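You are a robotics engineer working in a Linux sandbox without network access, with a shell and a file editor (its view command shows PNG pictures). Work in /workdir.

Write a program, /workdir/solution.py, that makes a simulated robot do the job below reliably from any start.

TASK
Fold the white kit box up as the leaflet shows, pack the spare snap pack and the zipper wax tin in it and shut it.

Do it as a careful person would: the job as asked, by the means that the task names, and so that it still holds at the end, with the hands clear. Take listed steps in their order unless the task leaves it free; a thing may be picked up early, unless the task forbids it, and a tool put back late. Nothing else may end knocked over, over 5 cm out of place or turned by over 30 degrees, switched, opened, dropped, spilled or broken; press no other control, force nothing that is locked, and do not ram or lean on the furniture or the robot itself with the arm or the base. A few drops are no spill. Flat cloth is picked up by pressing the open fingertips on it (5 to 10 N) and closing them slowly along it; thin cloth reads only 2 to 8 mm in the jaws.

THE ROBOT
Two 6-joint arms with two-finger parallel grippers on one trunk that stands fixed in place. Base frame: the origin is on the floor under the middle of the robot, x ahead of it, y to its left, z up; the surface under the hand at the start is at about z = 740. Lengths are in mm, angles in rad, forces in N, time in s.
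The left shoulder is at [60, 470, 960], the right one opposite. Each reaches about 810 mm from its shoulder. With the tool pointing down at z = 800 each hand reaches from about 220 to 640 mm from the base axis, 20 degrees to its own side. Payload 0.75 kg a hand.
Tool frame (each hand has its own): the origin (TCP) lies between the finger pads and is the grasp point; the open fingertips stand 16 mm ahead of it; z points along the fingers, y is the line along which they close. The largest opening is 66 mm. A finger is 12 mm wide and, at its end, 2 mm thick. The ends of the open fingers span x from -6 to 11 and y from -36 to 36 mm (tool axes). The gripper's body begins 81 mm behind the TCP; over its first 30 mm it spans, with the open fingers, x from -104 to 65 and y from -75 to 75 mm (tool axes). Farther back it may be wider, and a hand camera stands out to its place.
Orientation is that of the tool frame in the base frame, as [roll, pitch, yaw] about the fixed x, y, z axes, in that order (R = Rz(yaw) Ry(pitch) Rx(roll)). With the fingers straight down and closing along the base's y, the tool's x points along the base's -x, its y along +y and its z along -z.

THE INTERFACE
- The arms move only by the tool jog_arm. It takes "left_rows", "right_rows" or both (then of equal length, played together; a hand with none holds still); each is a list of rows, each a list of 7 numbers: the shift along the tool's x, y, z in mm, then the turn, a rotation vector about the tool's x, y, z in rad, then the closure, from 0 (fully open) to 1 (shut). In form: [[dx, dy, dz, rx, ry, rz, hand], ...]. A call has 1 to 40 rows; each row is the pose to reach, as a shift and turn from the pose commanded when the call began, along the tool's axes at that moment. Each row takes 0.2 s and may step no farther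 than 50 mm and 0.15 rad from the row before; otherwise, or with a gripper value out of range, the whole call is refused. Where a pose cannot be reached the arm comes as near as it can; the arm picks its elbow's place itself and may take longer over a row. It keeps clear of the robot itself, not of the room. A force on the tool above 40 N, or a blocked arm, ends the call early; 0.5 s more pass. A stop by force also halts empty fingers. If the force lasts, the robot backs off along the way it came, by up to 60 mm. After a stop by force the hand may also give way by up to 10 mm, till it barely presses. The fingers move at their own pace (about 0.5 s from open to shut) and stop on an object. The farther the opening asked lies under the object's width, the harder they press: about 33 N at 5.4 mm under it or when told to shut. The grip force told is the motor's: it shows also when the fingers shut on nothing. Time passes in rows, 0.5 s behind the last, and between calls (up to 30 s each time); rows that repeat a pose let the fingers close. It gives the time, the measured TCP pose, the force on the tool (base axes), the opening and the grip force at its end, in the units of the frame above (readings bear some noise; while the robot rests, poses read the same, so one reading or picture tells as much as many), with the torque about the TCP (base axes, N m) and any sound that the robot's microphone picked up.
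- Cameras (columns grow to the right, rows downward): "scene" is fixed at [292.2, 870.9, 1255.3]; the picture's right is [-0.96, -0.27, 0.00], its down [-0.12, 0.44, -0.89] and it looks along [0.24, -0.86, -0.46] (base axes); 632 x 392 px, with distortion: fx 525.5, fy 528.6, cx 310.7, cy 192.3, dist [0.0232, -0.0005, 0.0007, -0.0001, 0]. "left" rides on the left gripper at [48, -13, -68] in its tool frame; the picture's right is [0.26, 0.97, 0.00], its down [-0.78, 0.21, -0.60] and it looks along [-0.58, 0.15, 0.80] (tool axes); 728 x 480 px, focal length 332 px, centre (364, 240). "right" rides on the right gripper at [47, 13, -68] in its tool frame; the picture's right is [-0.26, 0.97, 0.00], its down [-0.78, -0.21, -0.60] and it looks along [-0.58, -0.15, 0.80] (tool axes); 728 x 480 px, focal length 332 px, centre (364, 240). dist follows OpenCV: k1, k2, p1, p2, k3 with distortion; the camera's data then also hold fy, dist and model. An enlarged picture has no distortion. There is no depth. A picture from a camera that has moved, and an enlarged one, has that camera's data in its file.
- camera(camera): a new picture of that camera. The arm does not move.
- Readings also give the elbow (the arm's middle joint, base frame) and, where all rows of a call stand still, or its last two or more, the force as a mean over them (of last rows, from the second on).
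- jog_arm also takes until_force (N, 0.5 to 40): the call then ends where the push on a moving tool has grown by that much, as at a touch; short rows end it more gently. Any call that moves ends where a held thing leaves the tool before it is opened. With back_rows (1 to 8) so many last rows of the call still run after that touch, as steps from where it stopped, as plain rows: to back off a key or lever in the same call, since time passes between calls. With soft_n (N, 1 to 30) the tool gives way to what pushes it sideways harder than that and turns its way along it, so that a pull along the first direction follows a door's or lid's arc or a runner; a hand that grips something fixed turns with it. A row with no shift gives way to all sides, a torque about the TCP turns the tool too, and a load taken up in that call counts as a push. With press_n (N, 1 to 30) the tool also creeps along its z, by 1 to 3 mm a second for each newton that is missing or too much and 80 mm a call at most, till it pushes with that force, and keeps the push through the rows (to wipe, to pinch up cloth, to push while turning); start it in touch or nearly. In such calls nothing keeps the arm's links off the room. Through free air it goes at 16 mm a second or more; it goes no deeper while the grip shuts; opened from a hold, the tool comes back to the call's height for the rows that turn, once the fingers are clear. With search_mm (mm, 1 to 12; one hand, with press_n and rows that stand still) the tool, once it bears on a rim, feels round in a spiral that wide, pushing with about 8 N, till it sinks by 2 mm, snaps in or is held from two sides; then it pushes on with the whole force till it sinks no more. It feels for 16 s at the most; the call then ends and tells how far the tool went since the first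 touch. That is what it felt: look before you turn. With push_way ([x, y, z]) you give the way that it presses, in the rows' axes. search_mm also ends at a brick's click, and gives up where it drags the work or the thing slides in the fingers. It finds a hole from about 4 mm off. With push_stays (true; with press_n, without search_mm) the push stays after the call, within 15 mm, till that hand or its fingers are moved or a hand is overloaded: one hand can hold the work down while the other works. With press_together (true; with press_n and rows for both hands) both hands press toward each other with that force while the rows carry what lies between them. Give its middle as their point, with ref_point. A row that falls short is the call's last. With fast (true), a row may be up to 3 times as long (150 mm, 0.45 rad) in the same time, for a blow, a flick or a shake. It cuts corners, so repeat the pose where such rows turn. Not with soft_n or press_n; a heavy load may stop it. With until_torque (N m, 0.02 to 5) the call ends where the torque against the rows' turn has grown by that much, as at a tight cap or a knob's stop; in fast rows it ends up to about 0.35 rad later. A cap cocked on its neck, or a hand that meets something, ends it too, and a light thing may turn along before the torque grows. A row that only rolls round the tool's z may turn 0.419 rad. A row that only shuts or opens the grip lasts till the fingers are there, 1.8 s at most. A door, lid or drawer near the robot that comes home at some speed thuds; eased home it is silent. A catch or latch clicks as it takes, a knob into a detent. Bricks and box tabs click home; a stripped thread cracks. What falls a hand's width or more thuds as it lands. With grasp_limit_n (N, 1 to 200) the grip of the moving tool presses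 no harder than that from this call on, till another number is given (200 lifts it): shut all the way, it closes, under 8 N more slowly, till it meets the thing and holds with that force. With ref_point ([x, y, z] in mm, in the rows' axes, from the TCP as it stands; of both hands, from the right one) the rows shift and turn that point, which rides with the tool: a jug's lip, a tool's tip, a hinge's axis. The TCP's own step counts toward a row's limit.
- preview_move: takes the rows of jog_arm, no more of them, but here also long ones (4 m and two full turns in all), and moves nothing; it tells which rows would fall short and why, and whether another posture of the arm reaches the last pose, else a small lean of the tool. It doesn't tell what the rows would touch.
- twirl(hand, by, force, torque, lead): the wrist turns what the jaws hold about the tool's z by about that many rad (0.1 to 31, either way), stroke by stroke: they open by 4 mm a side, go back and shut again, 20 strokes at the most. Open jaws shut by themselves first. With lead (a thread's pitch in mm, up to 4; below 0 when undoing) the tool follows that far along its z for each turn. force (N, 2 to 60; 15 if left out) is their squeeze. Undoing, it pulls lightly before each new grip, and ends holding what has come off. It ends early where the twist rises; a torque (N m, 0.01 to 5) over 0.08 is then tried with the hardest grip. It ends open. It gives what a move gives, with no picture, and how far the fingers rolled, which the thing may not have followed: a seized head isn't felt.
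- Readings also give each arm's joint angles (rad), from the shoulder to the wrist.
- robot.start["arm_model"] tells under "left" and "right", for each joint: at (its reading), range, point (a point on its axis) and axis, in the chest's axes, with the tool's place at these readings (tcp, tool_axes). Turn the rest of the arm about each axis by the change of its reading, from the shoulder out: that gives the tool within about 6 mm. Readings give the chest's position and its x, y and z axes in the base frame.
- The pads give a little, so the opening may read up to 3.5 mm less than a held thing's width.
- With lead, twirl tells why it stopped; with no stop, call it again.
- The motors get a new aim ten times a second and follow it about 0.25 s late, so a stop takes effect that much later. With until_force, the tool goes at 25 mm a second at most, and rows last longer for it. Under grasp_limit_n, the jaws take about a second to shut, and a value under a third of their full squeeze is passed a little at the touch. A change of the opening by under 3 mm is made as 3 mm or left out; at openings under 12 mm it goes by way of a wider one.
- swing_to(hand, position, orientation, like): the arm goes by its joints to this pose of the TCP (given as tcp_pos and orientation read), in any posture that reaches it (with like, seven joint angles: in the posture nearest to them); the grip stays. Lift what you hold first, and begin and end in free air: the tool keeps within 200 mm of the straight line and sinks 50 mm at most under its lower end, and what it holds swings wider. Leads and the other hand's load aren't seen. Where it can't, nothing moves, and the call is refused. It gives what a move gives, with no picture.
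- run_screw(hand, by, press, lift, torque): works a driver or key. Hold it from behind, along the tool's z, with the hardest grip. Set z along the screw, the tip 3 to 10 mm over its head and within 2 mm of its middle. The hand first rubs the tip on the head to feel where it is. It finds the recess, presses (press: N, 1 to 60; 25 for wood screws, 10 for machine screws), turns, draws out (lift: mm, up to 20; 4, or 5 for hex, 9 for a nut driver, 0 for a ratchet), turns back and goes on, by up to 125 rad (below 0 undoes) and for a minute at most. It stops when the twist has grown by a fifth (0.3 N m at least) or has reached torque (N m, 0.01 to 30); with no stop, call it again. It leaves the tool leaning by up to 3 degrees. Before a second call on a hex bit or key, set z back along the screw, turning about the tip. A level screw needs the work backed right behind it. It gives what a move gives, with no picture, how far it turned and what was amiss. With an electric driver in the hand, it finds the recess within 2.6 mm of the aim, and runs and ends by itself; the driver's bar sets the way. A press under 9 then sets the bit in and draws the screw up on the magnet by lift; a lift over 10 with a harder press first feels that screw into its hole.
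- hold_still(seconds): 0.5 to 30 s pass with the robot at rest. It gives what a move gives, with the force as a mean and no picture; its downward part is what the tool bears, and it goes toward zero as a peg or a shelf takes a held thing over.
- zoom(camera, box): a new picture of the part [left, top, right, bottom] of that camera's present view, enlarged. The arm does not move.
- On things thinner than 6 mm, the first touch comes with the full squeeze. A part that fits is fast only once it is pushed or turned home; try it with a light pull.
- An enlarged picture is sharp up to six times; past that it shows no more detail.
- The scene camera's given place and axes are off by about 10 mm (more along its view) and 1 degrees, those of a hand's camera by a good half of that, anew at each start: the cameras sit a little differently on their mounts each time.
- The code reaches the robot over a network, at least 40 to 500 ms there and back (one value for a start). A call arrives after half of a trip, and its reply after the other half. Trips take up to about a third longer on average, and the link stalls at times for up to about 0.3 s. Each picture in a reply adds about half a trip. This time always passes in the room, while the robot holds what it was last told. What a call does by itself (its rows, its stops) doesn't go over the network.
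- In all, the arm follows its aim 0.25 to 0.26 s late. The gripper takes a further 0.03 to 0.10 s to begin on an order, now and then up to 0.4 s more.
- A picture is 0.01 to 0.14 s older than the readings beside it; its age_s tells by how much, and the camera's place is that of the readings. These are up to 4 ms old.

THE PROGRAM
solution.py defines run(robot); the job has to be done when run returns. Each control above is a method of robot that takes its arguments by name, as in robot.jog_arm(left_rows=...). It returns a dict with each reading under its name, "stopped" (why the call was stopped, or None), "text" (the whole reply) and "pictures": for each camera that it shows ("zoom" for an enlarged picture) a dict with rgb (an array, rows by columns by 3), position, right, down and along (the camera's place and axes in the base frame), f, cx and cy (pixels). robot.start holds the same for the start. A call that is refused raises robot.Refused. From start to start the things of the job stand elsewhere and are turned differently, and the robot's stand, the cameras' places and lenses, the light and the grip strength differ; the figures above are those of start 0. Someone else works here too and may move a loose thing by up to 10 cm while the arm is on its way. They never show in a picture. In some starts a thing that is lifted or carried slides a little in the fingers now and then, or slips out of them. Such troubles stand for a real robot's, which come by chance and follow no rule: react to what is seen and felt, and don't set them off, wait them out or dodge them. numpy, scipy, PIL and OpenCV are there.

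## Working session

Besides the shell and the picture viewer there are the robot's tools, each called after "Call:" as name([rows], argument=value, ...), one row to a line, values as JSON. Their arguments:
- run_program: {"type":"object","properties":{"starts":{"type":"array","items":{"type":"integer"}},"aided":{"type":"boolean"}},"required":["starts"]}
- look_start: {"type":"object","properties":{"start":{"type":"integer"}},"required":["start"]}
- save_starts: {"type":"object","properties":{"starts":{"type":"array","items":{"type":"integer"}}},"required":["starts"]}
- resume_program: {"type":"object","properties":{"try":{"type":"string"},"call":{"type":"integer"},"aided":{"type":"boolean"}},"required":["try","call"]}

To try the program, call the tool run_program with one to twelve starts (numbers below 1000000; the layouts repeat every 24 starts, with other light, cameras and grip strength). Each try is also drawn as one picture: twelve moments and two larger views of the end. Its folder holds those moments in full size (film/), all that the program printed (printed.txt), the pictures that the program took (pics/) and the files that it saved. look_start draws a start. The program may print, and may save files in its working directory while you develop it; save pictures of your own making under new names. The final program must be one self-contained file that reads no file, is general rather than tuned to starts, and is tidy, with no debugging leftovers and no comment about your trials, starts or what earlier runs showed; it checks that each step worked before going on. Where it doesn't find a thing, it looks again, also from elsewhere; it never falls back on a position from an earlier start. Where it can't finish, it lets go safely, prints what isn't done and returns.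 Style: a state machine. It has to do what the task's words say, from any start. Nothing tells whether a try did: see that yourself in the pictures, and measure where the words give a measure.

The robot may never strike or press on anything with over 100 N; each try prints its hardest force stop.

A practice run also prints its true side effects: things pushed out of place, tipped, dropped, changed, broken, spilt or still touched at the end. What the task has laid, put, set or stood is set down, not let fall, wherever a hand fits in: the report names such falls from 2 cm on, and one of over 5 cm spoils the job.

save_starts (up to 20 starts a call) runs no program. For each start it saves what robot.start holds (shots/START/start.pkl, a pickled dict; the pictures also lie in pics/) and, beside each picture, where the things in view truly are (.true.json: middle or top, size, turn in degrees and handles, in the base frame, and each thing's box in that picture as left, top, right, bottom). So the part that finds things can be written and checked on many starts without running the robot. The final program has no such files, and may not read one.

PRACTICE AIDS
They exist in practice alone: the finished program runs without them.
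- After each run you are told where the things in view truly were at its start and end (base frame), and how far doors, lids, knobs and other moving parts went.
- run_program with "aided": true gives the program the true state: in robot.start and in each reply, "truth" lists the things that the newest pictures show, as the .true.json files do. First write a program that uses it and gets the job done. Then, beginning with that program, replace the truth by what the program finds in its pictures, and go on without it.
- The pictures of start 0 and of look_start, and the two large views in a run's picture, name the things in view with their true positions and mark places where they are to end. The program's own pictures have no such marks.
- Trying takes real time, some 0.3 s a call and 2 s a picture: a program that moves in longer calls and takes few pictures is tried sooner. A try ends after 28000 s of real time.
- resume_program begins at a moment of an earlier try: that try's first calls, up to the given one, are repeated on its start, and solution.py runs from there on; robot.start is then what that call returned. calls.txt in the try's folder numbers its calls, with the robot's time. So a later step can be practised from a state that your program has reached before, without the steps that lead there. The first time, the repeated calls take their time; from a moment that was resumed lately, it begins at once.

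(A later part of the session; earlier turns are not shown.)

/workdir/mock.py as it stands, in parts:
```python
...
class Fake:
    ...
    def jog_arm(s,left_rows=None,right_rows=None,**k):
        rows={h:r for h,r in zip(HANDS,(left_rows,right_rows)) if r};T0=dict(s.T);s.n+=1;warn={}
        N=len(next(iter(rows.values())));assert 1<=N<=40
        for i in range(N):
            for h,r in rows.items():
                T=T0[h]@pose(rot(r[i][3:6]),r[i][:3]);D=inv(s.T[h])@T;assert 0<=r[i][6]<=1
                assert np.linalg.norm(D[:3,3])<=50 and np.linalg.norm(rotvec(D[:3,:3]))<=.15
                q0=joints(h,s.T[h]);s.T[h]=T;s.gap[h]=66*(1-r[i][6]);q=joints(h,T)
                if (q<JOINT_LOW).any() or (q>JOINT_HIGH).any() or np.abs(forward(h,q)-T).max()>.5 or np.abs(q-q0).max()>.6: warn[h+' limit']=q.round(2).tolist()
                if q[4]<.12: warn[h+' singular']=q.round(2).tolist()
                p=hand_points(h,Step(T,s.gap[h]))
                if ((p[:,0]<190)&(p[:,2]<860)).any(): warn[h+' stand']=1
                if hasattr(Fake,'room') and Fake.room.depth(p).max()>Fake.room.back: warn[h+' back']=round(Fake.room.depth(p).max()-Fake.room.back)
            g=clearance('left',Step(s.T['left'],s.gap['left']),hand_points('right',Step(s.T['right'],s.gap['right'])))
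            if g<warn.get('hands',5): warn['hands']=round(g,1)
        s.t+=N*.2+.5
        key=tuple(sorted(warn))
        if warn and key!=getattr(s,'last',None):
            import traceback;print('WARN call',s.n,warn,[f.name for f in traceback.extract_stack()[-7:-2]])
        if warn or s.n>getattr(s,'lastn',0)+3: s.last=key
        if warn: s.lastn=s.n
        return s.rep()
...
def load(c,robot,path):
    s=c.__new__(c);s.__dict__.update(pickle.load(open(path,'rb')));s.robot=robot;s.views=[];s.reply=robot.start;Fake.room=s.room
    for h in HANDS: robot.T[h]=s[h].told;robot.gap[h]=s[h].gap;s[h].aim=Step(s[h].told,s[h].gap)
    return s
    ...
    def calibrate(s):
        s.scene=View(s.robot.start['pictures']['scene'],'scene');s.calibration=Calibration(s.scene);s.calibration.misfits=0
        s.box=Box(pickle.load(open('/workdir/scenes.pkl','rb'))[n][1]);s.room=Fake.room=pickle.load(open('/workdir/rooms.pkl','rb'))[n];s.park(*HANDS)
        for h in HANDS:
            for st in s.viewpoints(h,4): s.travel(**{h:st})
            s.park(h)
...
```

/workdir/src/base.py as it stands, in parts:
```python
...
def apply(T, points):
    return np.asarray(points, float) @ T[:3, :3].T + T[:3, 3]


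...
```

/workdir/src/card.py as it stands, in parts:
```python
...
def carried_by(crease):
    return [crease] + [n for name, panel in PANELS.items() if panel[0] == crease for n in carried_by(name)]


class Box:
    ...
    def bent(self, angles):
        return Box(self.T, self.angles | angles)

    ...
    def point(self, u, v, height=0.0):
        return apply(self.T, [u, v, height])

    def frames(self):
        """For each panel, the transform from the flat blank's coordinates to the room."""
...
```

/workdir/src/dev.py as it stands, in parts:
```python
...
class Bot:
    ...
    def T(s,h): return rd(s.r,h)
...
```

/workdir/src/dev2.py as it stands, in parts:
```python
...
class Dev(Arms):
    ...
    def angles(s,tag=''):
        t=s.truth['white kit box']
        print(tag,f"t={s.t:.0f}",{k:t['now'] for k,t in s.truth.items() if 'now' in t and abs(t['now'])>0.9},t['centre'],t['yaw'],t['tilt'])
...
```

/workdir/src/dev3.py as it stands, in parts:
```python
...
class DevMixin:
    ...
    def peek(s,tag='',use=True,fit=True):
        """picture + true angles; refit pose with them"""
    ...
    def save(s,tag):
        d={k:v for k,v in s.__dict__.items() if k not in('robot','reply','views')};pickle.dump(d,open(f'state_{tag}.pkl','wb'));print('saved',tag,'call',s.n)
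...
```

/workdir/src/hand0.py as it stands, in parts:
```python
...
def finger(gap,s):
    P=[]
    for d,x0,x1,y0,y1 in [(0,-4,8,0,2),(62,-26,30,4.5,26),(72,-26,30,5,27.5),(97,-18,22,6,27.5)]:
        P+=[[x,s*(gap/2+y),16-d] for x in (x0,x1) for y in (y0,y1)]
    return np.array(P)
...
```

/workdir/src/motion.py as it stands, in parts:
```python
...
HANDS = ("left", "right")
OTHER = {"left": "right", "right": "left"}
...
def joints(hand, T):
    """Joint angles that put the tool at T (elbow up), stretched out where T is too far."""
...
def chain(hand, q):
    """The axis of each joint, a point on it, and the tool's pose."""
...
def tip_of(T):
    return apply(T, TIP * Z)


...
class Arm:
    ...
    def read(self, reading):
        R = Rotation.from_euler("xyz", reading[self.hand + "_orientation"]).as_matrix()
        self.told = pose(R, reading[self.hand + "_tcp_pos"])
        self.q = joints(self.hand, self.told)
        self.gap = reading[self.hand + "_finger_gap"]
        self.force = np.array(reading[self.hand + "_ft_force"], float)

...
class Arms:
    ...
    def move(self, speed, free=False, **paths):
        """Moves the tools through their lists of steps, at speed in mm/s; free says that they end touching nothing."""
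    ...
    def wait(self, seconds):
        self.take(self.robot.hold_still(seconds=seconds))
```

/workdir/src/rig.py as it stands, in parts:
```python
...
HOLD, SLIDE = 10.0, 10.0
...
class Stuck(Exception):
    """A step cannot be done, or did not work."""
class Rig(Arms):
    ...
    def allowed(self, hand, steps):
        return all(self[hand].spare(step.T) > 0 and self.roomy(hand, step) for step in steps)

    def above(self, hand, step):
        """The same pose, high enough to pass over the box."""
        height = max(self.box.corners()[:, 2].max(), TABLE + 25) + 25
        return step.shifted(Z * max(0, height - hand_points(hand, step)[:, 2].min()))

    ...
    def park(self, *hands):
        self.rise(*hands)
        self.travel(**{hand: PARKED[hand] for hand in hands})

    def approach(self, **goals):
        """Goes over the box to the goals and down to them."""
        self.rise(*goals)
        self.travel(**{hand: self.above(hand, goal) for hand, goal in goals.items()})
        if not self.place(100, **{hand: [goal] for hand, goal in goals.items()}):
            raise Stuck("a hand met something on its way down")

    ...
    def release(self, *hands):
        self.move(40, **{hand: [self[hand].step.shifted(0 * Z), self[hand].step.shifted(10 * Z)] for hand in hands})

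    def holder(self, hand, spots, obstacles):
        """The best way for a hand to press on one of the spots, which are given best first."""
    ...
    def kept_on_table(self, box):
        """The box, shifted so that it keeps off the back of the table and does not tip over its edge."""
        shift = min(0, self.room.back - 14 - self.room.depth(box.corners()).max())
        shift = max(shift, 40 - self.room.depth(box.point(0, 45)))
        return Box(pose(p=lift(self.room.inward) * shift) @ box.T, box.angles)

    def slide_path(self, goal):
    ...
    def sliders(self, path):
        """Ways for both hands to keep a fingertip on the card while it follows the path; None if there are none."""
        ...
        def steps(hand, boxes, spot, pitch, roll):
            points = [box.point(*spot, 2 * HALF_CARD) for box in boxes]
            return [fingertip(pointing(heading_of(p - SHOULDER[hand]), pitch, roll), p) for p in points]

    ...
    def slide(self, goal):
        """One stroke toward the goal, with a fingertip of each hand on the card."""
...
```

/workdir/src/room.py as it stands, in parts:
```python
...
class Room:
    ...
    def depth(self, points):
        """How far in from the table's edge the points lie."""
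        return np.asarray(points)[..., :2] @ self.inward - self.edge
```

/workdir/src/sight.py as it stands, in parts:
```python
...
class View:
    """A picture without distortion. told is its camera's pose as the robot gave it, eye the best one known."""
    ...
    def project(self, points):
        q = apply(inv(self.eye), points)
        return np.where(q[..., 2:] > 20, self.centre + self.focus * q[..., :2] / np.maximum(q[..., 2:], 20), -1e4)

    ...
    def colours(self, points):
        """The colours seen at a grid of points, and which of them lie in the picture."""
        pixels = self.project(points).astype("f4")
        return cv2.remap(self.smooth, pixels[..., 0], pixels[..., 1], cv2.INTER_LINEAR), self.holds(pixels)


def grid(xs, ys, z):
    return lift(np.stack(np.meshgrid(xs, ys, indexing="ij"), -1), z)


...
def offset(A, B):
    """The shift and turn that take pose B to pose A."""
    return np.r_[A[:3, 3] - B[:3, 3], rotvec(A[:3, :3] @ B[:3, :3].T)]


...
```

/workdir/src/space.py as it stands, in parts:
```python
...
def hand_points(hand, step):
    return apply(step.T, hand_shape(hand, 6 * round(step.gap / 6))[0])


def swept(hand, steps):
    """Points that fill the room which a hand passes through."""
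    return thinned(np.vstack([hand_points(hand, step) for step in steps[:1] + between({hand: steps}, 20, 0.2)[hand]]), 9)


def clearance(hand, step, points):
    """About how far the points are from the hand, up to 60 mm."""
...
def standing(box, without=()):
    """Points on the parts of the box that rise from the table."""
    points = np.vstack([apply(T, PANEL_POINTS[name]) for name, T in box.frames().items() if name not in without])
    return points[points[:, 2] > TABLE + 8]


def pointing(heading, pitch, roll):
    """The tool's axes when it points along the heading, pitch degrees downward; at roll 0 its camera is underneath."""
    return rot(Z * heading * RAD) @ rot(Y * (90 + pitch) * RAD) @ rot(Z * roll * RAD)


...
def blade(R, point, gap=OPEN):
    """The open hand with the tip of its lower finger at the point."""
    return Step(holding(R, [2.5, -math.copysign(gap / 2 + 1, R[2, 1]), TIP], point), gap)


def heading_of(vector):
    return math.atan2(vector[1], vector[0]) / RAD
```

View /workdir/pics/m.png

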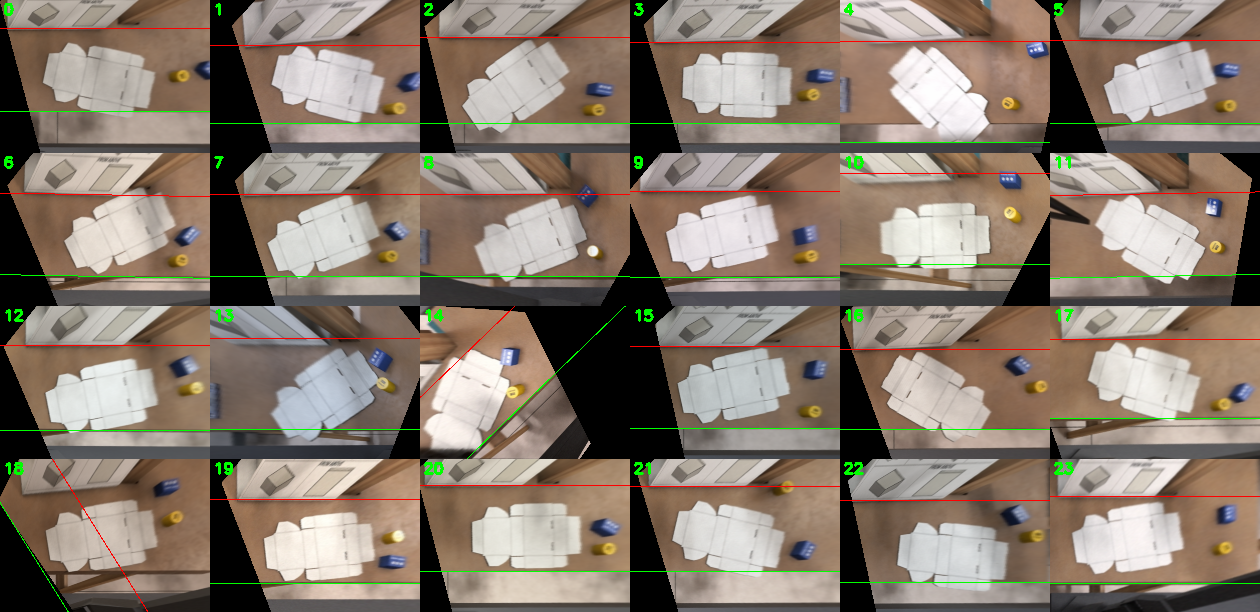

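```bash
cd /workdir
cat > src/craft.py <<'E'
from rig import *
# ---8<---
# ---------------------------------------------------------------- folding

OVERHANG = 16.0


def ramp(x, *pairs):
    return float(np.interp(x, *zip(*pairs)))


class Folder(Rig):
    """Folds the creases of the box, one hand holding it down while the other works."""

    def station(self, depth, turn, across=0.0):
        """The box with its middle so deep on the table, turned against the edge, and so far to the left."""
        inward = self.room.inward
        left = np.array([-inward[1], inward[0]])
        ahead = (self.room.edge + depth) * inward
        middle = ahead + left * (across - ahead[1] / left[1])
        return Box.at(*middle, heading_of(inward) + turn, self.box.angles)

    def on(self, panel, u, v, above=0.0, **_):
        return apply(self.box.frames()[panel], [u, v, above])

    def hold(self, hand, spots, way, boxes):
        """Presses the box down with a hand, out of the way of the other one and of the panels as they move."""
        worker = OTHER[hand]
        room = swept(worker, [self.above(worker, way[0])] + way + [self.above(worker, way[-1])])
        obstacles = np.vstack([room] + [standing(box) for box in boxes])
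        self.press(**{hand: self.holder(hand, [self.box.point(u, v, 2 * HALF_CARD) for u, v in spots], obstacles)})

    def shovel(self, hand, points, heading, walls):
        """The best way to lead the open hand's lower finger through the points, pointing about along the heading."""
        for turn, pitch, roll in itertools.product((0, 12, -12, 24, -24, 36, -36, 48, -48), (48, 41, 55), (90, -90)):
            way = [blade(pointing(heading + turn, pitch, roll), point) for point in points]
            if self.allowed(hand, way + [self.above(hand, way[0])]) and min(clearance(hand, s, walls) for s in way) > 4:
                return way
        raise Stuck("the hand finds no room to get under the card")

    def overhanging(self, u, v, along):
        """Where a line on the flat card, given by a point and a direction, lies well beyond the table's edge."""
        slope = self.room.inward @ self.box.T[:2, :2] @ along
        return np.array([u, v]) - np.array(along) * (self.room.depth(self.box.point(u, v)) + OVERHANG) / slope

    def hand_toward(self, way):
        """The hand on that side of the box to which a direction on the card points."""
        return "left" if (self.box.T[:2, :2] @ way)[1] > 0 else "right"

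    def fold_side(self, s):
        side, hand = ("side", s), self.hand_toward([s, 0])
        _, v = self.overhanging(s * 135, 0, (0, 1))
        points = [self.on(side, s * u, v, above) for u, above in ((152, 14), (152, -8), (130, -8))]
        boxes = [self.box.bent({side: angle}) for angle in range(10, 137, 7)]
        for box in boxes:
            angle = box.angles[side]
            points.append(apply(box.frames()[side], [s * 129, ramp(angle, (25, v), (70, -25)), ramp(angle, (10, -6), (40, -2.5))]))
        way = self.shovel(hand, points, heading_of(self.box.T[:2, 0] * -s), standing(self.box, carried_by(side)))
        self.hold(OTHER[hand], [(-s * 25, 25), (-s * 45, 25), (-s * 25, 50), (-s * 25, 95)], way, [self.box] + boxes[::3])
        self.approach(**{hand: way[0]})
        self.move(30, **{hand: way[1:5]})
        self.move(60, **{hand: way[5:]})
        self.wait(6)
        self.move(80, True, **{hand: way[:-10:-1]})
        self.release(OTHER[hand])
        self.park(*HANDS)
        self.box = self.box.bent({side: 78})
E
cat > src/ops.py <<'E'
from dev3 import *
from craft import *
class Ops(DevMixin,Folder):
    def bring(b,goal,tol=10):
        for i in range(6):
            goal=b.kept_on_table(goal);d=offset(goal.T,b.box.T)
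            if abs(d[:2]@b.room.inward)<tol and np.linalg.norm(d[:2])<30 and abs(d[5])<.08: break
            b.slide(goal);b.peek('slid')
        print('#at',b.box.T[:2,3],round(b.box.yaw),'depth',round(b.room.depth(b.box.T[:3,3])))
    def press(b,force=HOLD,**steps):
        if len(steps)==1:
            for h,st in steps.items(): print('#holder',h,apply(inv(b.box.T),tip_of(st.T))[:2].round(),'pitch',round(math.asin(-st.T[2,2])/RAD))
        super().press(force,**steps)
    def shovel(b,hand,points,heading,walls):
        w=super().shovel(hand,points,heading,walls);R=w[0].T[:3,:3]
        print('#shovel',hand,'turn',round(heading_of(R[:,2])-heading),'pitch',round(math.asin(-R[2,2])/RAD),'cam x',R[0,0].round(1),points[0]);return w
E
cat > solution.py <<'E'
import sys; sys.path.insert(0,'/workdir/src')
from ops import *
def run(robot):
    b=Ops(robot);b.calibrate();b.peek();b.save('cal')
    b.bring(b.station(35,-90,30));b.save('A')
    for s in (1,-1): b.fold_side(s);b.peek()
    b.save('S')
E
python mock.py 3 20 1 22
```

```text
#at [295.7  30. ] -90 depth 35
#shovel right turn 36 pitch 41 cam x -0.8 [ 244.7 -122.   755.4]
#holder left [-22.  25.] pitch 85
#shovel left turn -36 pitch 41 cam x -0.8 [244.7 182.  755.4]
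#holder right [22. 25.] pitch 85
3 ok 55 calls 164 s; cpu 3
WARN call 24 {'hands': np.float64(-3.1)} ['bring', 'slide', 'park', 'travel', 'move']
#at [341.1  30. ] -90 depth 35
#shovel right turn 0 pitch 48 cam x -1.0 [ 290.1 -122.   755.4]
#holder left [-22.  25.] pitch 75
#shovel left turn 0 pitch 48 cam x -1.0 [290.1 182.  755.4]
#holder right [22. 25.] pitch 75
20 ok 55 calls 154 s; cpu 2
#at [295.1  30. ] -90 depth 35
#shovel right turn 48 pitch 41 cam x -0.7 [ 244.1 -122.   755.4]
#holder left [-22.  25.] pitch 85
#shovel left turn -48 pitch 41 cam x -0.7 [244.1 182.  755.4]
#holder right [22. 25.] pitch 85
1 ok 56 calls 165 s; cpu 2
#at [293.2  30. ] -90 depth 35
22 STUCK the hand finds no room to get under the card
```

```bash
cd /workdir && cat > t9.py <<'E'
import sys; sys.path.insert(0,'src')
from room import *
import pickle
from PIL import Image
S=pickle.load(open('scenes.pkl','rb'));T=[]
print([(s,S[s][0][:3,3].round().tolist()) for s in range(24)])
for s in map(int,sys.argv[1:]):
    d=pickle.load(open(f'shots/{s}/start.pkl','rb'));v=View(d['pictures']['scene'],'scene');v.eye=S[s][0]
    im=np.clip((v.rgb/255.)**.6*255,0,255).astype('u1').copy()
    for x,z,c in ((200,850,(255,0,0)),(170,850,(0,255,0)),(170,820,(0,255,255))):
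        for y in range(-700,701,50):
            p=v.project(np.array([x,y,z]));cv2.circle(im,tuple(int(k) for k in p),1,c,-1)
    T.append(im)
h=min(t.shape[0] for t in T);Image.fromarray(np.hstack([t[:h] for t in T])).save('pics/m.png')
E
python t9.py 20 8
```

```text
[(0, [289.0, 877.0, 1261.0]), (1, [197.0, 808.0, 1128.0]), (2, [240.0, 884.0, 1187.0]), (3, [221.0, 847.0, 1152.0]), (4, [191.0, -888.0, 1158.0]), (5, [167.0, 833.0, 1199.0]), (6, [94.0, 791.0, 1243.0]), (7, [184.0, 758.0, 1247.0]), (8, [35.0, -790.0, 1200.0]), (9, [121.0, 899.0, 1116.0]), (10, [118.0, -714.0, 1085.0]), (11, [245.0, -720.0, 1228.0]), (12, [160.0, 817.0, 1090.0]), (13, [155.0, -777.0, 1035.0]), (14, [680.0, -503.0, 1092.0]), (15, [285.0, 807.0, 1154.0]), (16, [200.0, 846.0, 1209.0]), (17, [63.0, 1150.0, 1381.0]), (18, [61.0, 720.0, 1151.0]), (19, [152.0, 845.0, 1166.0]), (20, [269.0, 945.0, 1145.0]), (21, [274.0, 855.0, 1170.0]), (22, [270.0, 907.0, 1128.0]), (23, [-56.0, 1106.0, 1416.0])]
```

View /workdir/pics/m.png

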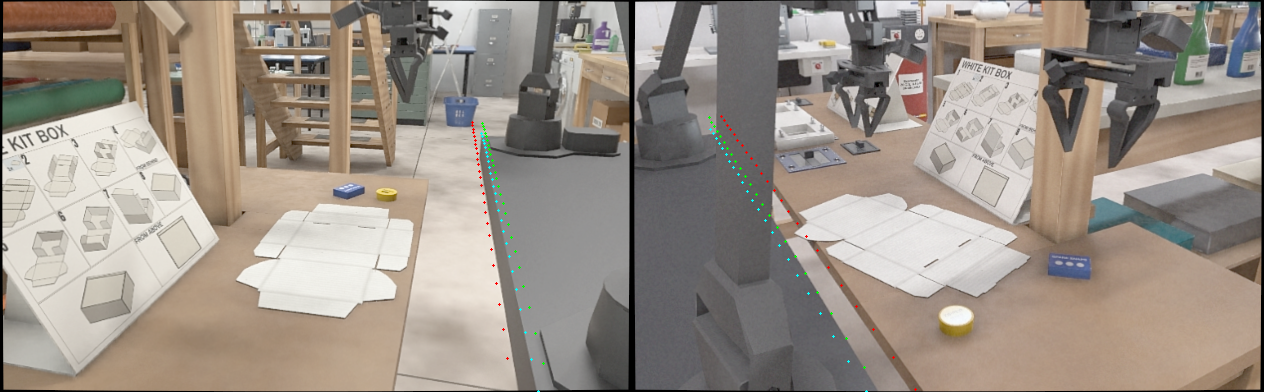

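```bash
cd /workdir && cat > t9.py <<'E'
import sys; sys.path.insert(0,'src')
from room import *
import pickle
S=pickle.load(open('scenes.pkl','rb'));rows=[]
for s in range(24):
    d=pickle.load(open(f'shots/{s}/start.pkl','rb'));v=View(d['pictures']['scene'],'scene');v.eye=S[s][0];e=v.eye[:3,3]
    xs=np.arange(130,240,1.);c,ok=v.colours(grid(xs,np.arange(-250,250,5.),840));g=np.log(c.mean(-1)+5)
    p=np.nanmedian(np.where(ok,g,np.nan),1);f=p[4:]-p[:-4];k=np.nanargmax(f);x=xs[2:-2][k]
    print(s,e[[0,2]].round(),x,round((x-e[0])/(e[2]-840),2),round(float(f[k]),2),end=' | ')
E
python t9.py 2>/dev/null
```

```text
0 [ 289. 1261.] 192.0 -0.23 0.75 | 1 [ 197. 1128.] 182.0 -0.05 0.59 | 2 [ 240. 1187.] 186.0 -0.16 0.69 | 3 [ 221. 1152.] 184.0 -0.12 0.69 | 4 [ 191. 1158.] 178.0 -0.04 0.56 | 5 [ 167. 1199.] 177.0 0.03 0.6 | 6 [  94. 1243.] 176.0 0.2 0.56 | 7 [ 184. 1247.] 179.0 -0.01 0.55 | 8 [  35. 1200.] 212.0 0.49 0.36 | 9 [ 121. 1116.] 177.0 0.2 0.51 | 10 [ 118. 1085.] 175.0 0.23 0.73 | 11 [ 245. 1228.] 187.0 -0.15 0.42 | 12 [ 160. 1090.] 177.0 0.07 0.58 | 13 [ 155. 1035.] 177.0 0.11 0.54 | 14 [ 680. 1092.] 148.0 -2.11 0.02 | 15 [ 285. 1154.] 196.0 -0.28 0.84 | 16 [ 200. 1209.] 182.0 -0.05 0.74 | 17 [  63. 1381.] 175.0 0.21 0.46 | 18 [  61. 1151.] 175.0 0.37 0.38 | 19 [ 152. 1166.] 177.0 0.08 0.59 | 20 [ 269. 1145.] 194.0 -0.25 0.76 | 21 [ 274. 1170.] 194.0 -0.24 0.79 | 22 [ 270. 1128.] 194.0 -0.27 0.75 | 23 [ -56. 1416.] 144.0 0.35 0.26 | 
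```

```bash
cd /workdir
python - <<'E'
import numpy as np,pickle
from PIL import Image
T=[]
for s in (14,15):
    im=pickle.load(open(f'shots/{s}/start.pkl','rb'))['pictures']['scene']['rgb'];T.append(((im/255.)**.55*255).astype('u1'))
h=min(t.shape[0] for t in T);Image.fromarray(np.hstack([t[:h] for t in T])).save('pics/m.png')
E
```

```text
(no output)
```

View /workdir/pics/m.png

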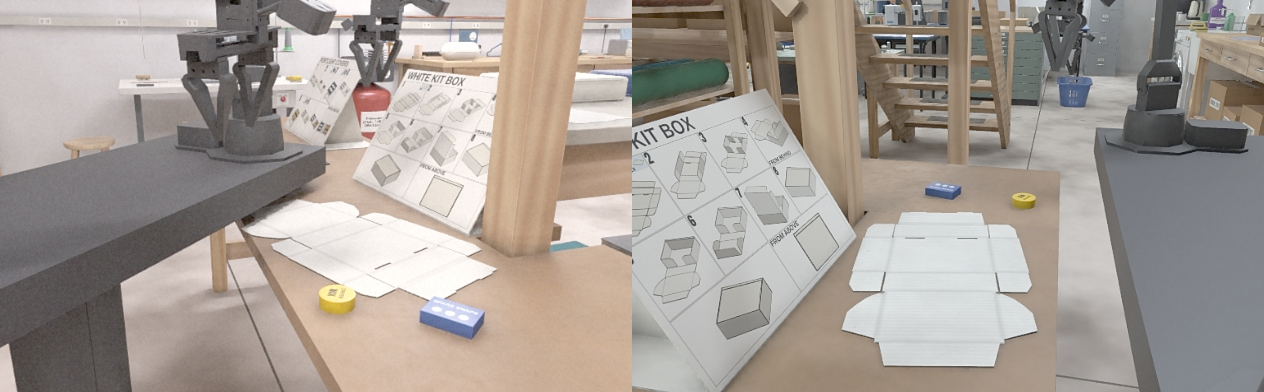

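```bash
cd /workdir && python - <<'E'
import sys; sys.path.insert(0,'src')
from room import *
import pickle
S=pickle.load(open('scenes.pkl','rb'));d=pickle.load(open('shots/14/start.pkl','rb'));v=View(d['pictures']['scene'],'scene');E=S[14][0]
for px in ((124,388),(120,290),(18,388),(10,345),(326,148),(326,178)):
    r=E[:3,:3]@np.r_[(np.array(px)-v.centre)/v.focus,1];o=E[:3,3]
    print(px,[ (o+r*(y-o[1])/r[1]).round().tolist() for y in (-60,60)], (o+r*(178-o[0])/r[0]).round())
E
```

```text
(124, 388) [[180.0, -60.0, 619.0], [44.0, 60.0, 491.0]] [178. -58. 617.]
(120, 290) [[192.0, -60.0, 772.0], [60.0, 60.0, 685.0]] [178. -47. 762.]
(18, 388) [[-60.0, -60.0, 537.0], [-260.0, 60.0, 387.0]] [ 178. -202.  716.]
(10, 345) [[-60.0, -60.0, 617.0], [-261.0, 60.0, 488.0]] [ 178. -203.  770.]
(326, 148) [[481.0, -60.0, 987.0], [427.0, 60.0, 958.0]] [178. 612. 828.]
(326, 178) [[481.0, -60.0, 958.0], [427.0, 60.0, 921.0]] [178. 615. 753.]
```

```bash
cd /workdir
sed -i 's/^STAND = .*/STAND = (188.0, 842.0)/' src/space.py && sed -i 's/self.room.back - 14 - self/self.room.back - 4 - self/' src/rig.py && python - <<'E'
s=open('mock.py').read().replace("(p[:,0]<190)&(p[:,2]<860)","(p[:,0]<182)&(p[:,2]<836)");open('mock.py','w').write(s)
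E
cat > solution.py <<'E'
import sys; sys.path.insert(0,'/workdir/src')
from ops import *
def run(robot):
    b=Ops(robot);b.calibrate();b.peek();b.save('cal')
    b.bring(b.station(max(38,309-b.room.edge),-90,50),5);b.save('A')
    for s in (1,-1): b.fold_side(s);b.peek()
    b.save('S')
E
python mock.py 3 20 1 22 12
```

```text
#at [309.  50.] -90 depth 48
#shovel right turn 24 pitch 48 cam x -0.9 [ 244.7 -102.   755.4]
#holder left [-23.  28.] pitch 75
#shovel left turn -24 pitch 48 cam x -0.9 [244.7 202.  755.4]
#holder right [22. 25.] pitch 85
3 ok 55 calls 158 s; cpu 3
#at [344.1  50. ] -90 depth 38
#shovel right turn 0 pitch 48 cam x -1.0 [ 290.1 -102.   755.4]
#holder left [-22.  25.] pitch 75
#shovel left turn 0 pitch 48 cam x -1.0 [290.1 202.  755.4]
#holder right [22. 25.] pitch 75
20 ok 55 calls 154 s; cpu 2
#at [305.3  50. ] -90 depth 45
#shovel right turn 24 pitch 48 cam x -0.9 [ 244.1 -102.   755.4]
#holder left [-23.  28.] pitch 75
#shovel left turn -24 pitch 48 cam x -0.9 [244.1 202.  755.4]
#holder right [22. 25.] pitch 85
1 ok 56 calls 159 s; cpu 2
#at [309.  50.] -90 depth 51
#shovel right turn 24 pitch 41 cam x -0.9 [ 242.2 -102.   755.4]
#holder left [-22.  25.] pitch 85
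#shovel left turn -24 pitch 41 cam x -0.9 [242.2 202.  755.4]
#holder right [22. 25.] pitch 85
22 ok 56 calls 164 s; cpu 2
#at [309.  50.] -90 depth 56
#shovel right turn 36 pitch 48 cam x -0.8 [ 237.5 -102.   755.4]
#holder left [-22.  25.] pitch 85
#shovel left turn -36 pitch 48 cam x -0.8 [237.5 202.  755.4]
#holder right [22. 25.] pitch 85
12 ok 55 calls 154 s; cpu 2
```

Call:
run_program(starts=[15,20], aided=true)

```text
start 15: the program ran to its end; ended at 210 s after 97 calls; force stops 1, the hardest at 49 N; side effects: none; picture: runs/038_start15/film.png
truly, at the start (base frame, mm): white kit box middle [457.0, 19.0, 741.0], turned 12.0 degrees; spare snap pack middle [515.0, -270.0, 749.0], turned -14.0 degrees; white kit box inside top [457.0, 21.0, 743.0], turned 12.0 degrees; zipper wax tin middle [335.0, -247.0, 749.0], turned 66.0 degrees; white kit box left back ear middle [326.0, 86.0, 741.0], turned to 0.0 degrees (shut 90.0, open 0.0); white kit box left side middle [345.0, -4.0, 741.0], turned to 0.0 degrees (shut 90.0, open 0.0); white kit box left lid wing middle [318.0, 180.0, 741.0], turned to 0.0 degrees (shut 90.0, open 0.0); white kit box left front ear middle [365.0, -95.0, 741.0], turned to -0.0 degrees (shut 90.0, open 0.0); white kit box back wall middle [437.0, 112.0, 741.0], turned to -0.0 degrees (shut 90.0, open 0.0); white kit box lid middle [419.0, 199.0, 741.0], turned to 0.0 degrees (shut 90.0, open 0.0); white kit box front wall middle [476.0, -73.0, 741.0], turned to -0.0 degrees (shut 90.0, open 0.0); white kit box wall top middle [483.0, -103.0, 741.0], turned to -0.0 degrees (shut 90.0, open 0.0); white kit box inner wall middle [489.0, -133.0, 741.0], turned to -0.0 degrees (shut 90.0, open 0.0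); white kit box lid flap middle [401.0, 281.0, 741.0], turned to 0.0 degrees (shut 90.0, open 0.0); white kit box right back ear middle [549.0, 134.0, 741.0], turned to 0.0 degrees (shut 90.0, open 0.0); white kit box right side middle [569.0, 43.0, 741.0], turned to 0.0 degrees (shut 90.0, open 0.0)
truly, at the end (base frame, mm): white kit box middle [311.0, 39.0, 742.0], turned -85.0 degrees; spare snap pack middle [515.0, -270.0, 749.0], turned -14.0 degrees; white kit box inside top [312.0, 39.0, 743.0], turned -85.0 degrees; zipper wax tin middle [335.0, -247.0, 749.0], turned 66.0 degrees; white kit box left side middle [302.0, 131.0, 769.0], turned to 78.2 degrees (shut 90.0, open 0.0); white kit box left back ear middle [394.0, 139.0, 768.0], turned to -0.0 degrees (shut 90.0, open 0.0); white kit box left front ear middle [210.0, 123.0, 768.0], turned to -0.0 degrees (shut 90.0, open 0.0); white kit box right side middle [321.0, -75.0, 742.0], turned to 0.0 degrees (shut 90.0, open 0.0); white kit box right front ear middle [229.0, -83.0, 742.0], turned to 0.1 degrees (shut 90.0, open 0.0); white kit box left lid wing middle [487.0, 158.0, 742.0], turned to 0.0 degrees (shut 90.0, open 0.0); white kit box right back ear middle [413.0, -66.0, 742.0], turned to 0.2 degrees (shut 90.0, open 0.0); white kit box back wall middle [405.0, 48.0, 742.0], turned to -0.0 degrees (shut 90.0, open 0.0); white kit box front wall middle [217.0, 31.0, 741.0], turned to -0.2 degrees (shut 90.0, open 0.0); white kit box lid middle [493.0, 56.0, 742.0], turned to -0.0 degrees (shut 90.0, open 0.0); white kit box wall top middle [186.0, 28.0, 741.0], turned to -0.0 degrees (shut 90.0, open 0.0); white kit box right lid wing middle [505.0, -46.0, 742.0], turned to 0.0 degrees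 (shut 90.0, open 0.0)
truly, parts that move: white kit box left back ear turns from 90 (shut) to 0 (open) degrees: 0 at the start, 0 to 0 on the way, -0 at the end; white kit box left side turns from 90 (shut) to 0 (open) degrees: 0 at the start, 0 to 134 on the way, 78.2 at the end; white kit box left lid wing turns from 90 (shut) to 0 (open) degrees: 0 at the start, 0 to 0.1 on the way, 0 at the end; white kit box left front ear turns from 90 (shut) to 0 (open) degrees: -0 at the start, -0 to -0 on the way, -0 at the end; white kit box back wall turns from 90 (shut) to 0 (open) degrees: -0 at the start, -0 to 0.1 on the way, -0 at the end; white kit box lid turns from 90 (shut) to 0 (open) degrees: 0 at the start, 0 to 0.3 on the way, -0 at the end; white kit box front wall turns from 90 (shut) to 0 (open) degrees: -0 at the start, -0.2 to -0 on the way, -0.2 at the end; white kit box wall top turns from 90 (shut) to 0 (open) degrees: -0 at the start, -0 to -0 on the way, -0 at the end
 #24 t=68  moved [ 0.  -0.1  0. ] fit 0.94 tilt 0
saved cal call 24
  ! 32 ['right hand out of reach, approached as far as the arm can: row 1 (row 1: the arm would meet the other arm; short by 25.0 mm and 0.035 rad)', 'the left forearm leant on something, up to 9 N']
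  ! 33 ['the right wrist leant on something, up to 12 N']
  ! 34 ['the right forearm leant on something, up to 6 N']
  searched 0.07240704500978473 0.8239845261121856
slid #37 t=91  moved [ 21.5 -45.1  24.9] fit 0.82 tilt 0
slid #48 t=107  moved [ 14.5 -27.1   8.9] fit 0.80 tilt 0
slid #59 t=122  moved [ 4.9 -7.8  4.1] fit 0.78 tilt 0
#at [313.9  42.2] -86 depth 53
saved A call 59
#shovel right turn 12 pitch 41 cam x -1.0 [ 246.5 -115.   755.4]
#holder left [-22.  25.] pitch 85
  ! 71 ['stopped in row 8 (right hand): the force on the tool passed its limit at 49 N (the readings are from after the stop); the commanded pose is now the measured one']
 #78 t=166  moved [-0.5  0.6  0. ] fit 0.75 tilt 0
#shovel left turn -24 pitch 41 cam x -0.9 [244.  190.2 755.5]
#holder right [22. 25.] pitch 85
 #97 t=210 s-=78 moved [-1.1 -5.   0.6] fit 0.75 tilt 0
saved S call 97

start 20: the program ran to its end; ended at 237 s after 107 calls; force stops 0; side effects: none; picture: runs/038_start20/film.png
truly, at the start (base frame, mm): white kit box middle [463.0, 6.0, 741.0], turned 1.0 degrees; spare snap pack middle [494.0, -266.0, 749.0], turned 61.0 degrees; white kit box inside top [463.0, 8.0, 743.0], turned 1.0 degrees; zipper wax tin middle [401.0, -258.0, 749.0], turned 152.0 degrees; white kit box left back ear middle [347.0, 97.0, 741.0], turned to 0.0 degrees (shut 90.0, open 0.0); white kit box left side middle [349.0, 4.0, 741.0], turned to 0.0 degrees (shut 90.0, open 0.0); white kit box left lid wing middle [357.0, 190.0, 741.0], turned to 0.0 degrees (shut 90.0, open 0.0); white kit box back wall middle [461.0, 100.0, 741.0], turned to -0.0 degrees (shut 90.0, open 0.0); white kit box lid middle [460.0, 189.0, 741.0], turned to 0.0 degrees (shut 90.0, open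 0.0); white kit box left front ear middle [351.0, -89.0, 741.0], turned to -0.0 degrees (shut 90.0, open 0.0); white kit box inner wall middle [466.0, -150.0, 741.0], turned to -0.0 degrees (shut 90.0, open 0.0); white kit box front wall middle [465.0, -88.0, 741.0], turned to -0.0 degrees (shut 90.0, open 0.0); white kit box lid flap middle [458.0, 274.0, 741.0], turned to 0.0 degrees (shut 90.0, open 0.0); white kit box wall top middle [465.0, -119.0, 741.0], turned to -0.0 degrees (shut 90.0, open 0.0); white kit box right back ear middle [575.0, 100.0, 741.0], turned to 0.0 degrees (shut 90.0, open 0.0); white kit box right lid wing middle [562.0, 194.0, 741.0], turned to 0.0 degrees (shut 90.0, open 0.0)
truly, at the end (base frame, mm): white kit box middle [355.0, 47.0, 741.0], turned -87.0 degrees; spare snap pack middle [494.0, -266.0, 749.0], turned 61.0 degrees; white kit box inside top [357.0, 47.0, 743.0], turned -87.0 degrees; zipper wax tin middle [401.0, -258.0, 749.0], turned 152.0 degrees; white kit box left side middle [350.0, 139.0, 769.0], turned to 77.7 degrees (shut 90.0, open 0.0); white kit box left front ear middle [257.0, 133.0, 768.0], turned to 0.0 degrees (shut 90.0, open 0.0); white kit box left back ear middle [442.0, 144.0, 768.0], turned to 0.0 degrees (shut 90.0, open 0.0); white kit box right side middle [360.0, -46.0, 769.0], turned to 78.1 degrees (shut 90.0, open 0.0); white kit box right front ear middle [268.0, -51.0, 768.0], turned to -0.4 degrees (shut 90.0, open 0.0); white kit box right back ear middle [453.0, -40.0, 768.0], turned to -0.4 degrees (shut 90.0, open 0.0); white kit box front wall middle [261.0, 41.0, 741.0], turned to -0.3 degrees (shut 90.0, open 0.0); white kit box wall top middle [230.0, 39.0, 741.0], turned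 to -0.0 degrees (shut 90.0, open 0.0); white kit box back wall middle [449.0, 52.0, 742.0], turned to 0.0 degrees (shut 90.0, open 0.0); white kit box left lid wing middle [535.0, 159.0, 742.0], turned to 0.0 degrees (shut 90.0, open 0.0); white kit box inner wall middle [200.0, 38.0, 741.0], turned to -0.0 degrees (shut 90.0, open 0.0); white kit box lid middle [538.0, 57.0, 742.0], turned to -0.0 degrees (shut 90.0, open 0.0)
truly, parts that move: white kit box left back ear turns from 90 (shut) to 0 (open) degrees: 0 at the start, 0 to 0.1 on the way, 0 at the end; white kit box left side turns from 90 (shut) to 0 (open) degrees: 0 at the start, 0 to 133.5 on the way, 77.7 at the end; white kit box left lid wing turns from 90 (shut) to 0 (open) degrees: 0 at the start, 0 to 0.1 on the way, 0 at the end; white kit box back wall turns from 90 (shut) to 0 (open) degrees: -0 at the start, -0 to -0 on the way, 0 at the end; white kit box lid turns from 90 (shut) to 0 (open) degrees: 0 at the start, 0 to 0 on the way, -0 at the end; white kit box left front ear turns from 90 (shut) to 0 (open) degrees: -0 at the start, -0 to -0 on the way, 0 at the end; white kit box inner wall turns from 90 (shut) to 0 (open) degrees: -0 at the start, -0 to -0 on the way, -0 at the end; white kit box front wall turns from 90 (shut) to 0 (open) degrees: -0 at the start, -0.3 to -0 on the way, -0.3 at the end
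 #25 t=77  moved [ 0.  -0.1 -0. ] fit 0.96 tilt 0
saved cal call 25
  searched 0.125 0.8865384615384615
slid #38 t=99  moved [ 28.8 -29.5  23.1] fit 0.89 tilt 0
slid #49 t=117  moved [  9.9 -13.2   6.1] fit 0.81 tilt 0
slid #60 t=132  moved [ 5.8 -7.6  3.9] fit 0.81 tilt 0
slid #71 t=148  moved [ 4.4 -5.6  2.7] fit 0.82 tilt 0
#at [353.2  44.4] -87 depth 42
saved A call 71
#shovel right turn 0 pitch 48 cam x -1.0 [ 295.6 -110.4  755.4]
#holder left [-22.  25.] pitch 75
 #88 t=191 s+=78 moved [2.8 3.5 1.4] fit 0.74 tilt 0
#shovel left turn 0 pitch 48 cam x -1.0 [293.6 195.9 755.5]
#holder right [22. 25.] pitch 75
 #107 t=236 s-=78 s+=78 moved [ 1.8 -2.7 -0.9] fit 0.70 tilt 0
saved S call 107
```

```bash
cd /workdir
sed -n 30,34p runs/038_start15/calls.txt | cut -c1-250; cat > t9.py <<'E'
import sys,pickle; sys.path.insert(0,'src')
from ops import *
b=Ops.__new__(Ops);b.__dict__.update(pickle.load(open('runs/038_start15/state_cal.pkl','rb')))
p=b.slide_path(b.kept_on_table(b.station(max(38,309-b.room.edge),-90,50)))
while not (w:=b.sliders(p)): p=p[:len(p)*2//3]
def line(h,st):
    _,P,T=chain(h,joints(h,st.T));a=[P[2],P[4],apply(T,-110*Z)];return np.vstack([np.linspace(x,y,12) for x,y in zip(a,a[1:])])
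for a,c in zip(w['left'],w['right']):
    A,C=line('left',a),line('right',c);D=np.linalg.norm(A[:,None]-C,axis=-1);print(round(D.min()),np.unravel_index(D.argmin(),D.shape),round(clearance('left',a,hand_points('right',c))),tip_of(a.T),tip_of(c.T))
E
python t9.py | sed 's/np.int64//g'
```

```text
30 78.1 s jog_arm
31 85.1 s jog_arm
32 86.0 s jog_arm
33 87.2 s jog_arm
34 90.9 s jog_arm
252 ((23), (23)) 60 [526.7 225.6 746.6] [393.5  55.7 745.3]
245 ((22), (23)) 60 [537.9 211.6 746.6] [379.7  63.1 745.3]
237 ((20), (23)) 51 [547.1 194.2 746.6] [367.2  70.6 745.3]
228 ((19), (23)) 46 [553.6 173.7 746.6] [355.9  77.9 745.3]
219 ((18), (23)) 51 [557.2 150.6 746.6] [346.   84.8 745.3]
209 ((17), (23)) 53 [557.4 125.2 746.6] [337.3  91.3 745.3]
197 ((10), (19)) 48 [554.   98.3 746.6] [329.7  97.1 745.3]
181 ((9), (17)) 35 [546.7  70.2 746.6] [323.1 102.1 745.3]
162 ((8), (15)) 38 [541.8  42.4 746.6] [323.8 106.8 745.3]
139 ((8), (14)) 38 [539.2  15.4 746.6] [331.5 111.1 745.3]
115 ((7), (13)) 36 [532.7 -10.9 746.6] [339.8 114.3 745.3]
90 ((7), (13)) 30 [522.4 -36.  746.6] [348.5 116.2 745.3]
64 ((7), (13)) 31 [508.6 -59.4 746.6] [357.4 116.8 745.3]
```

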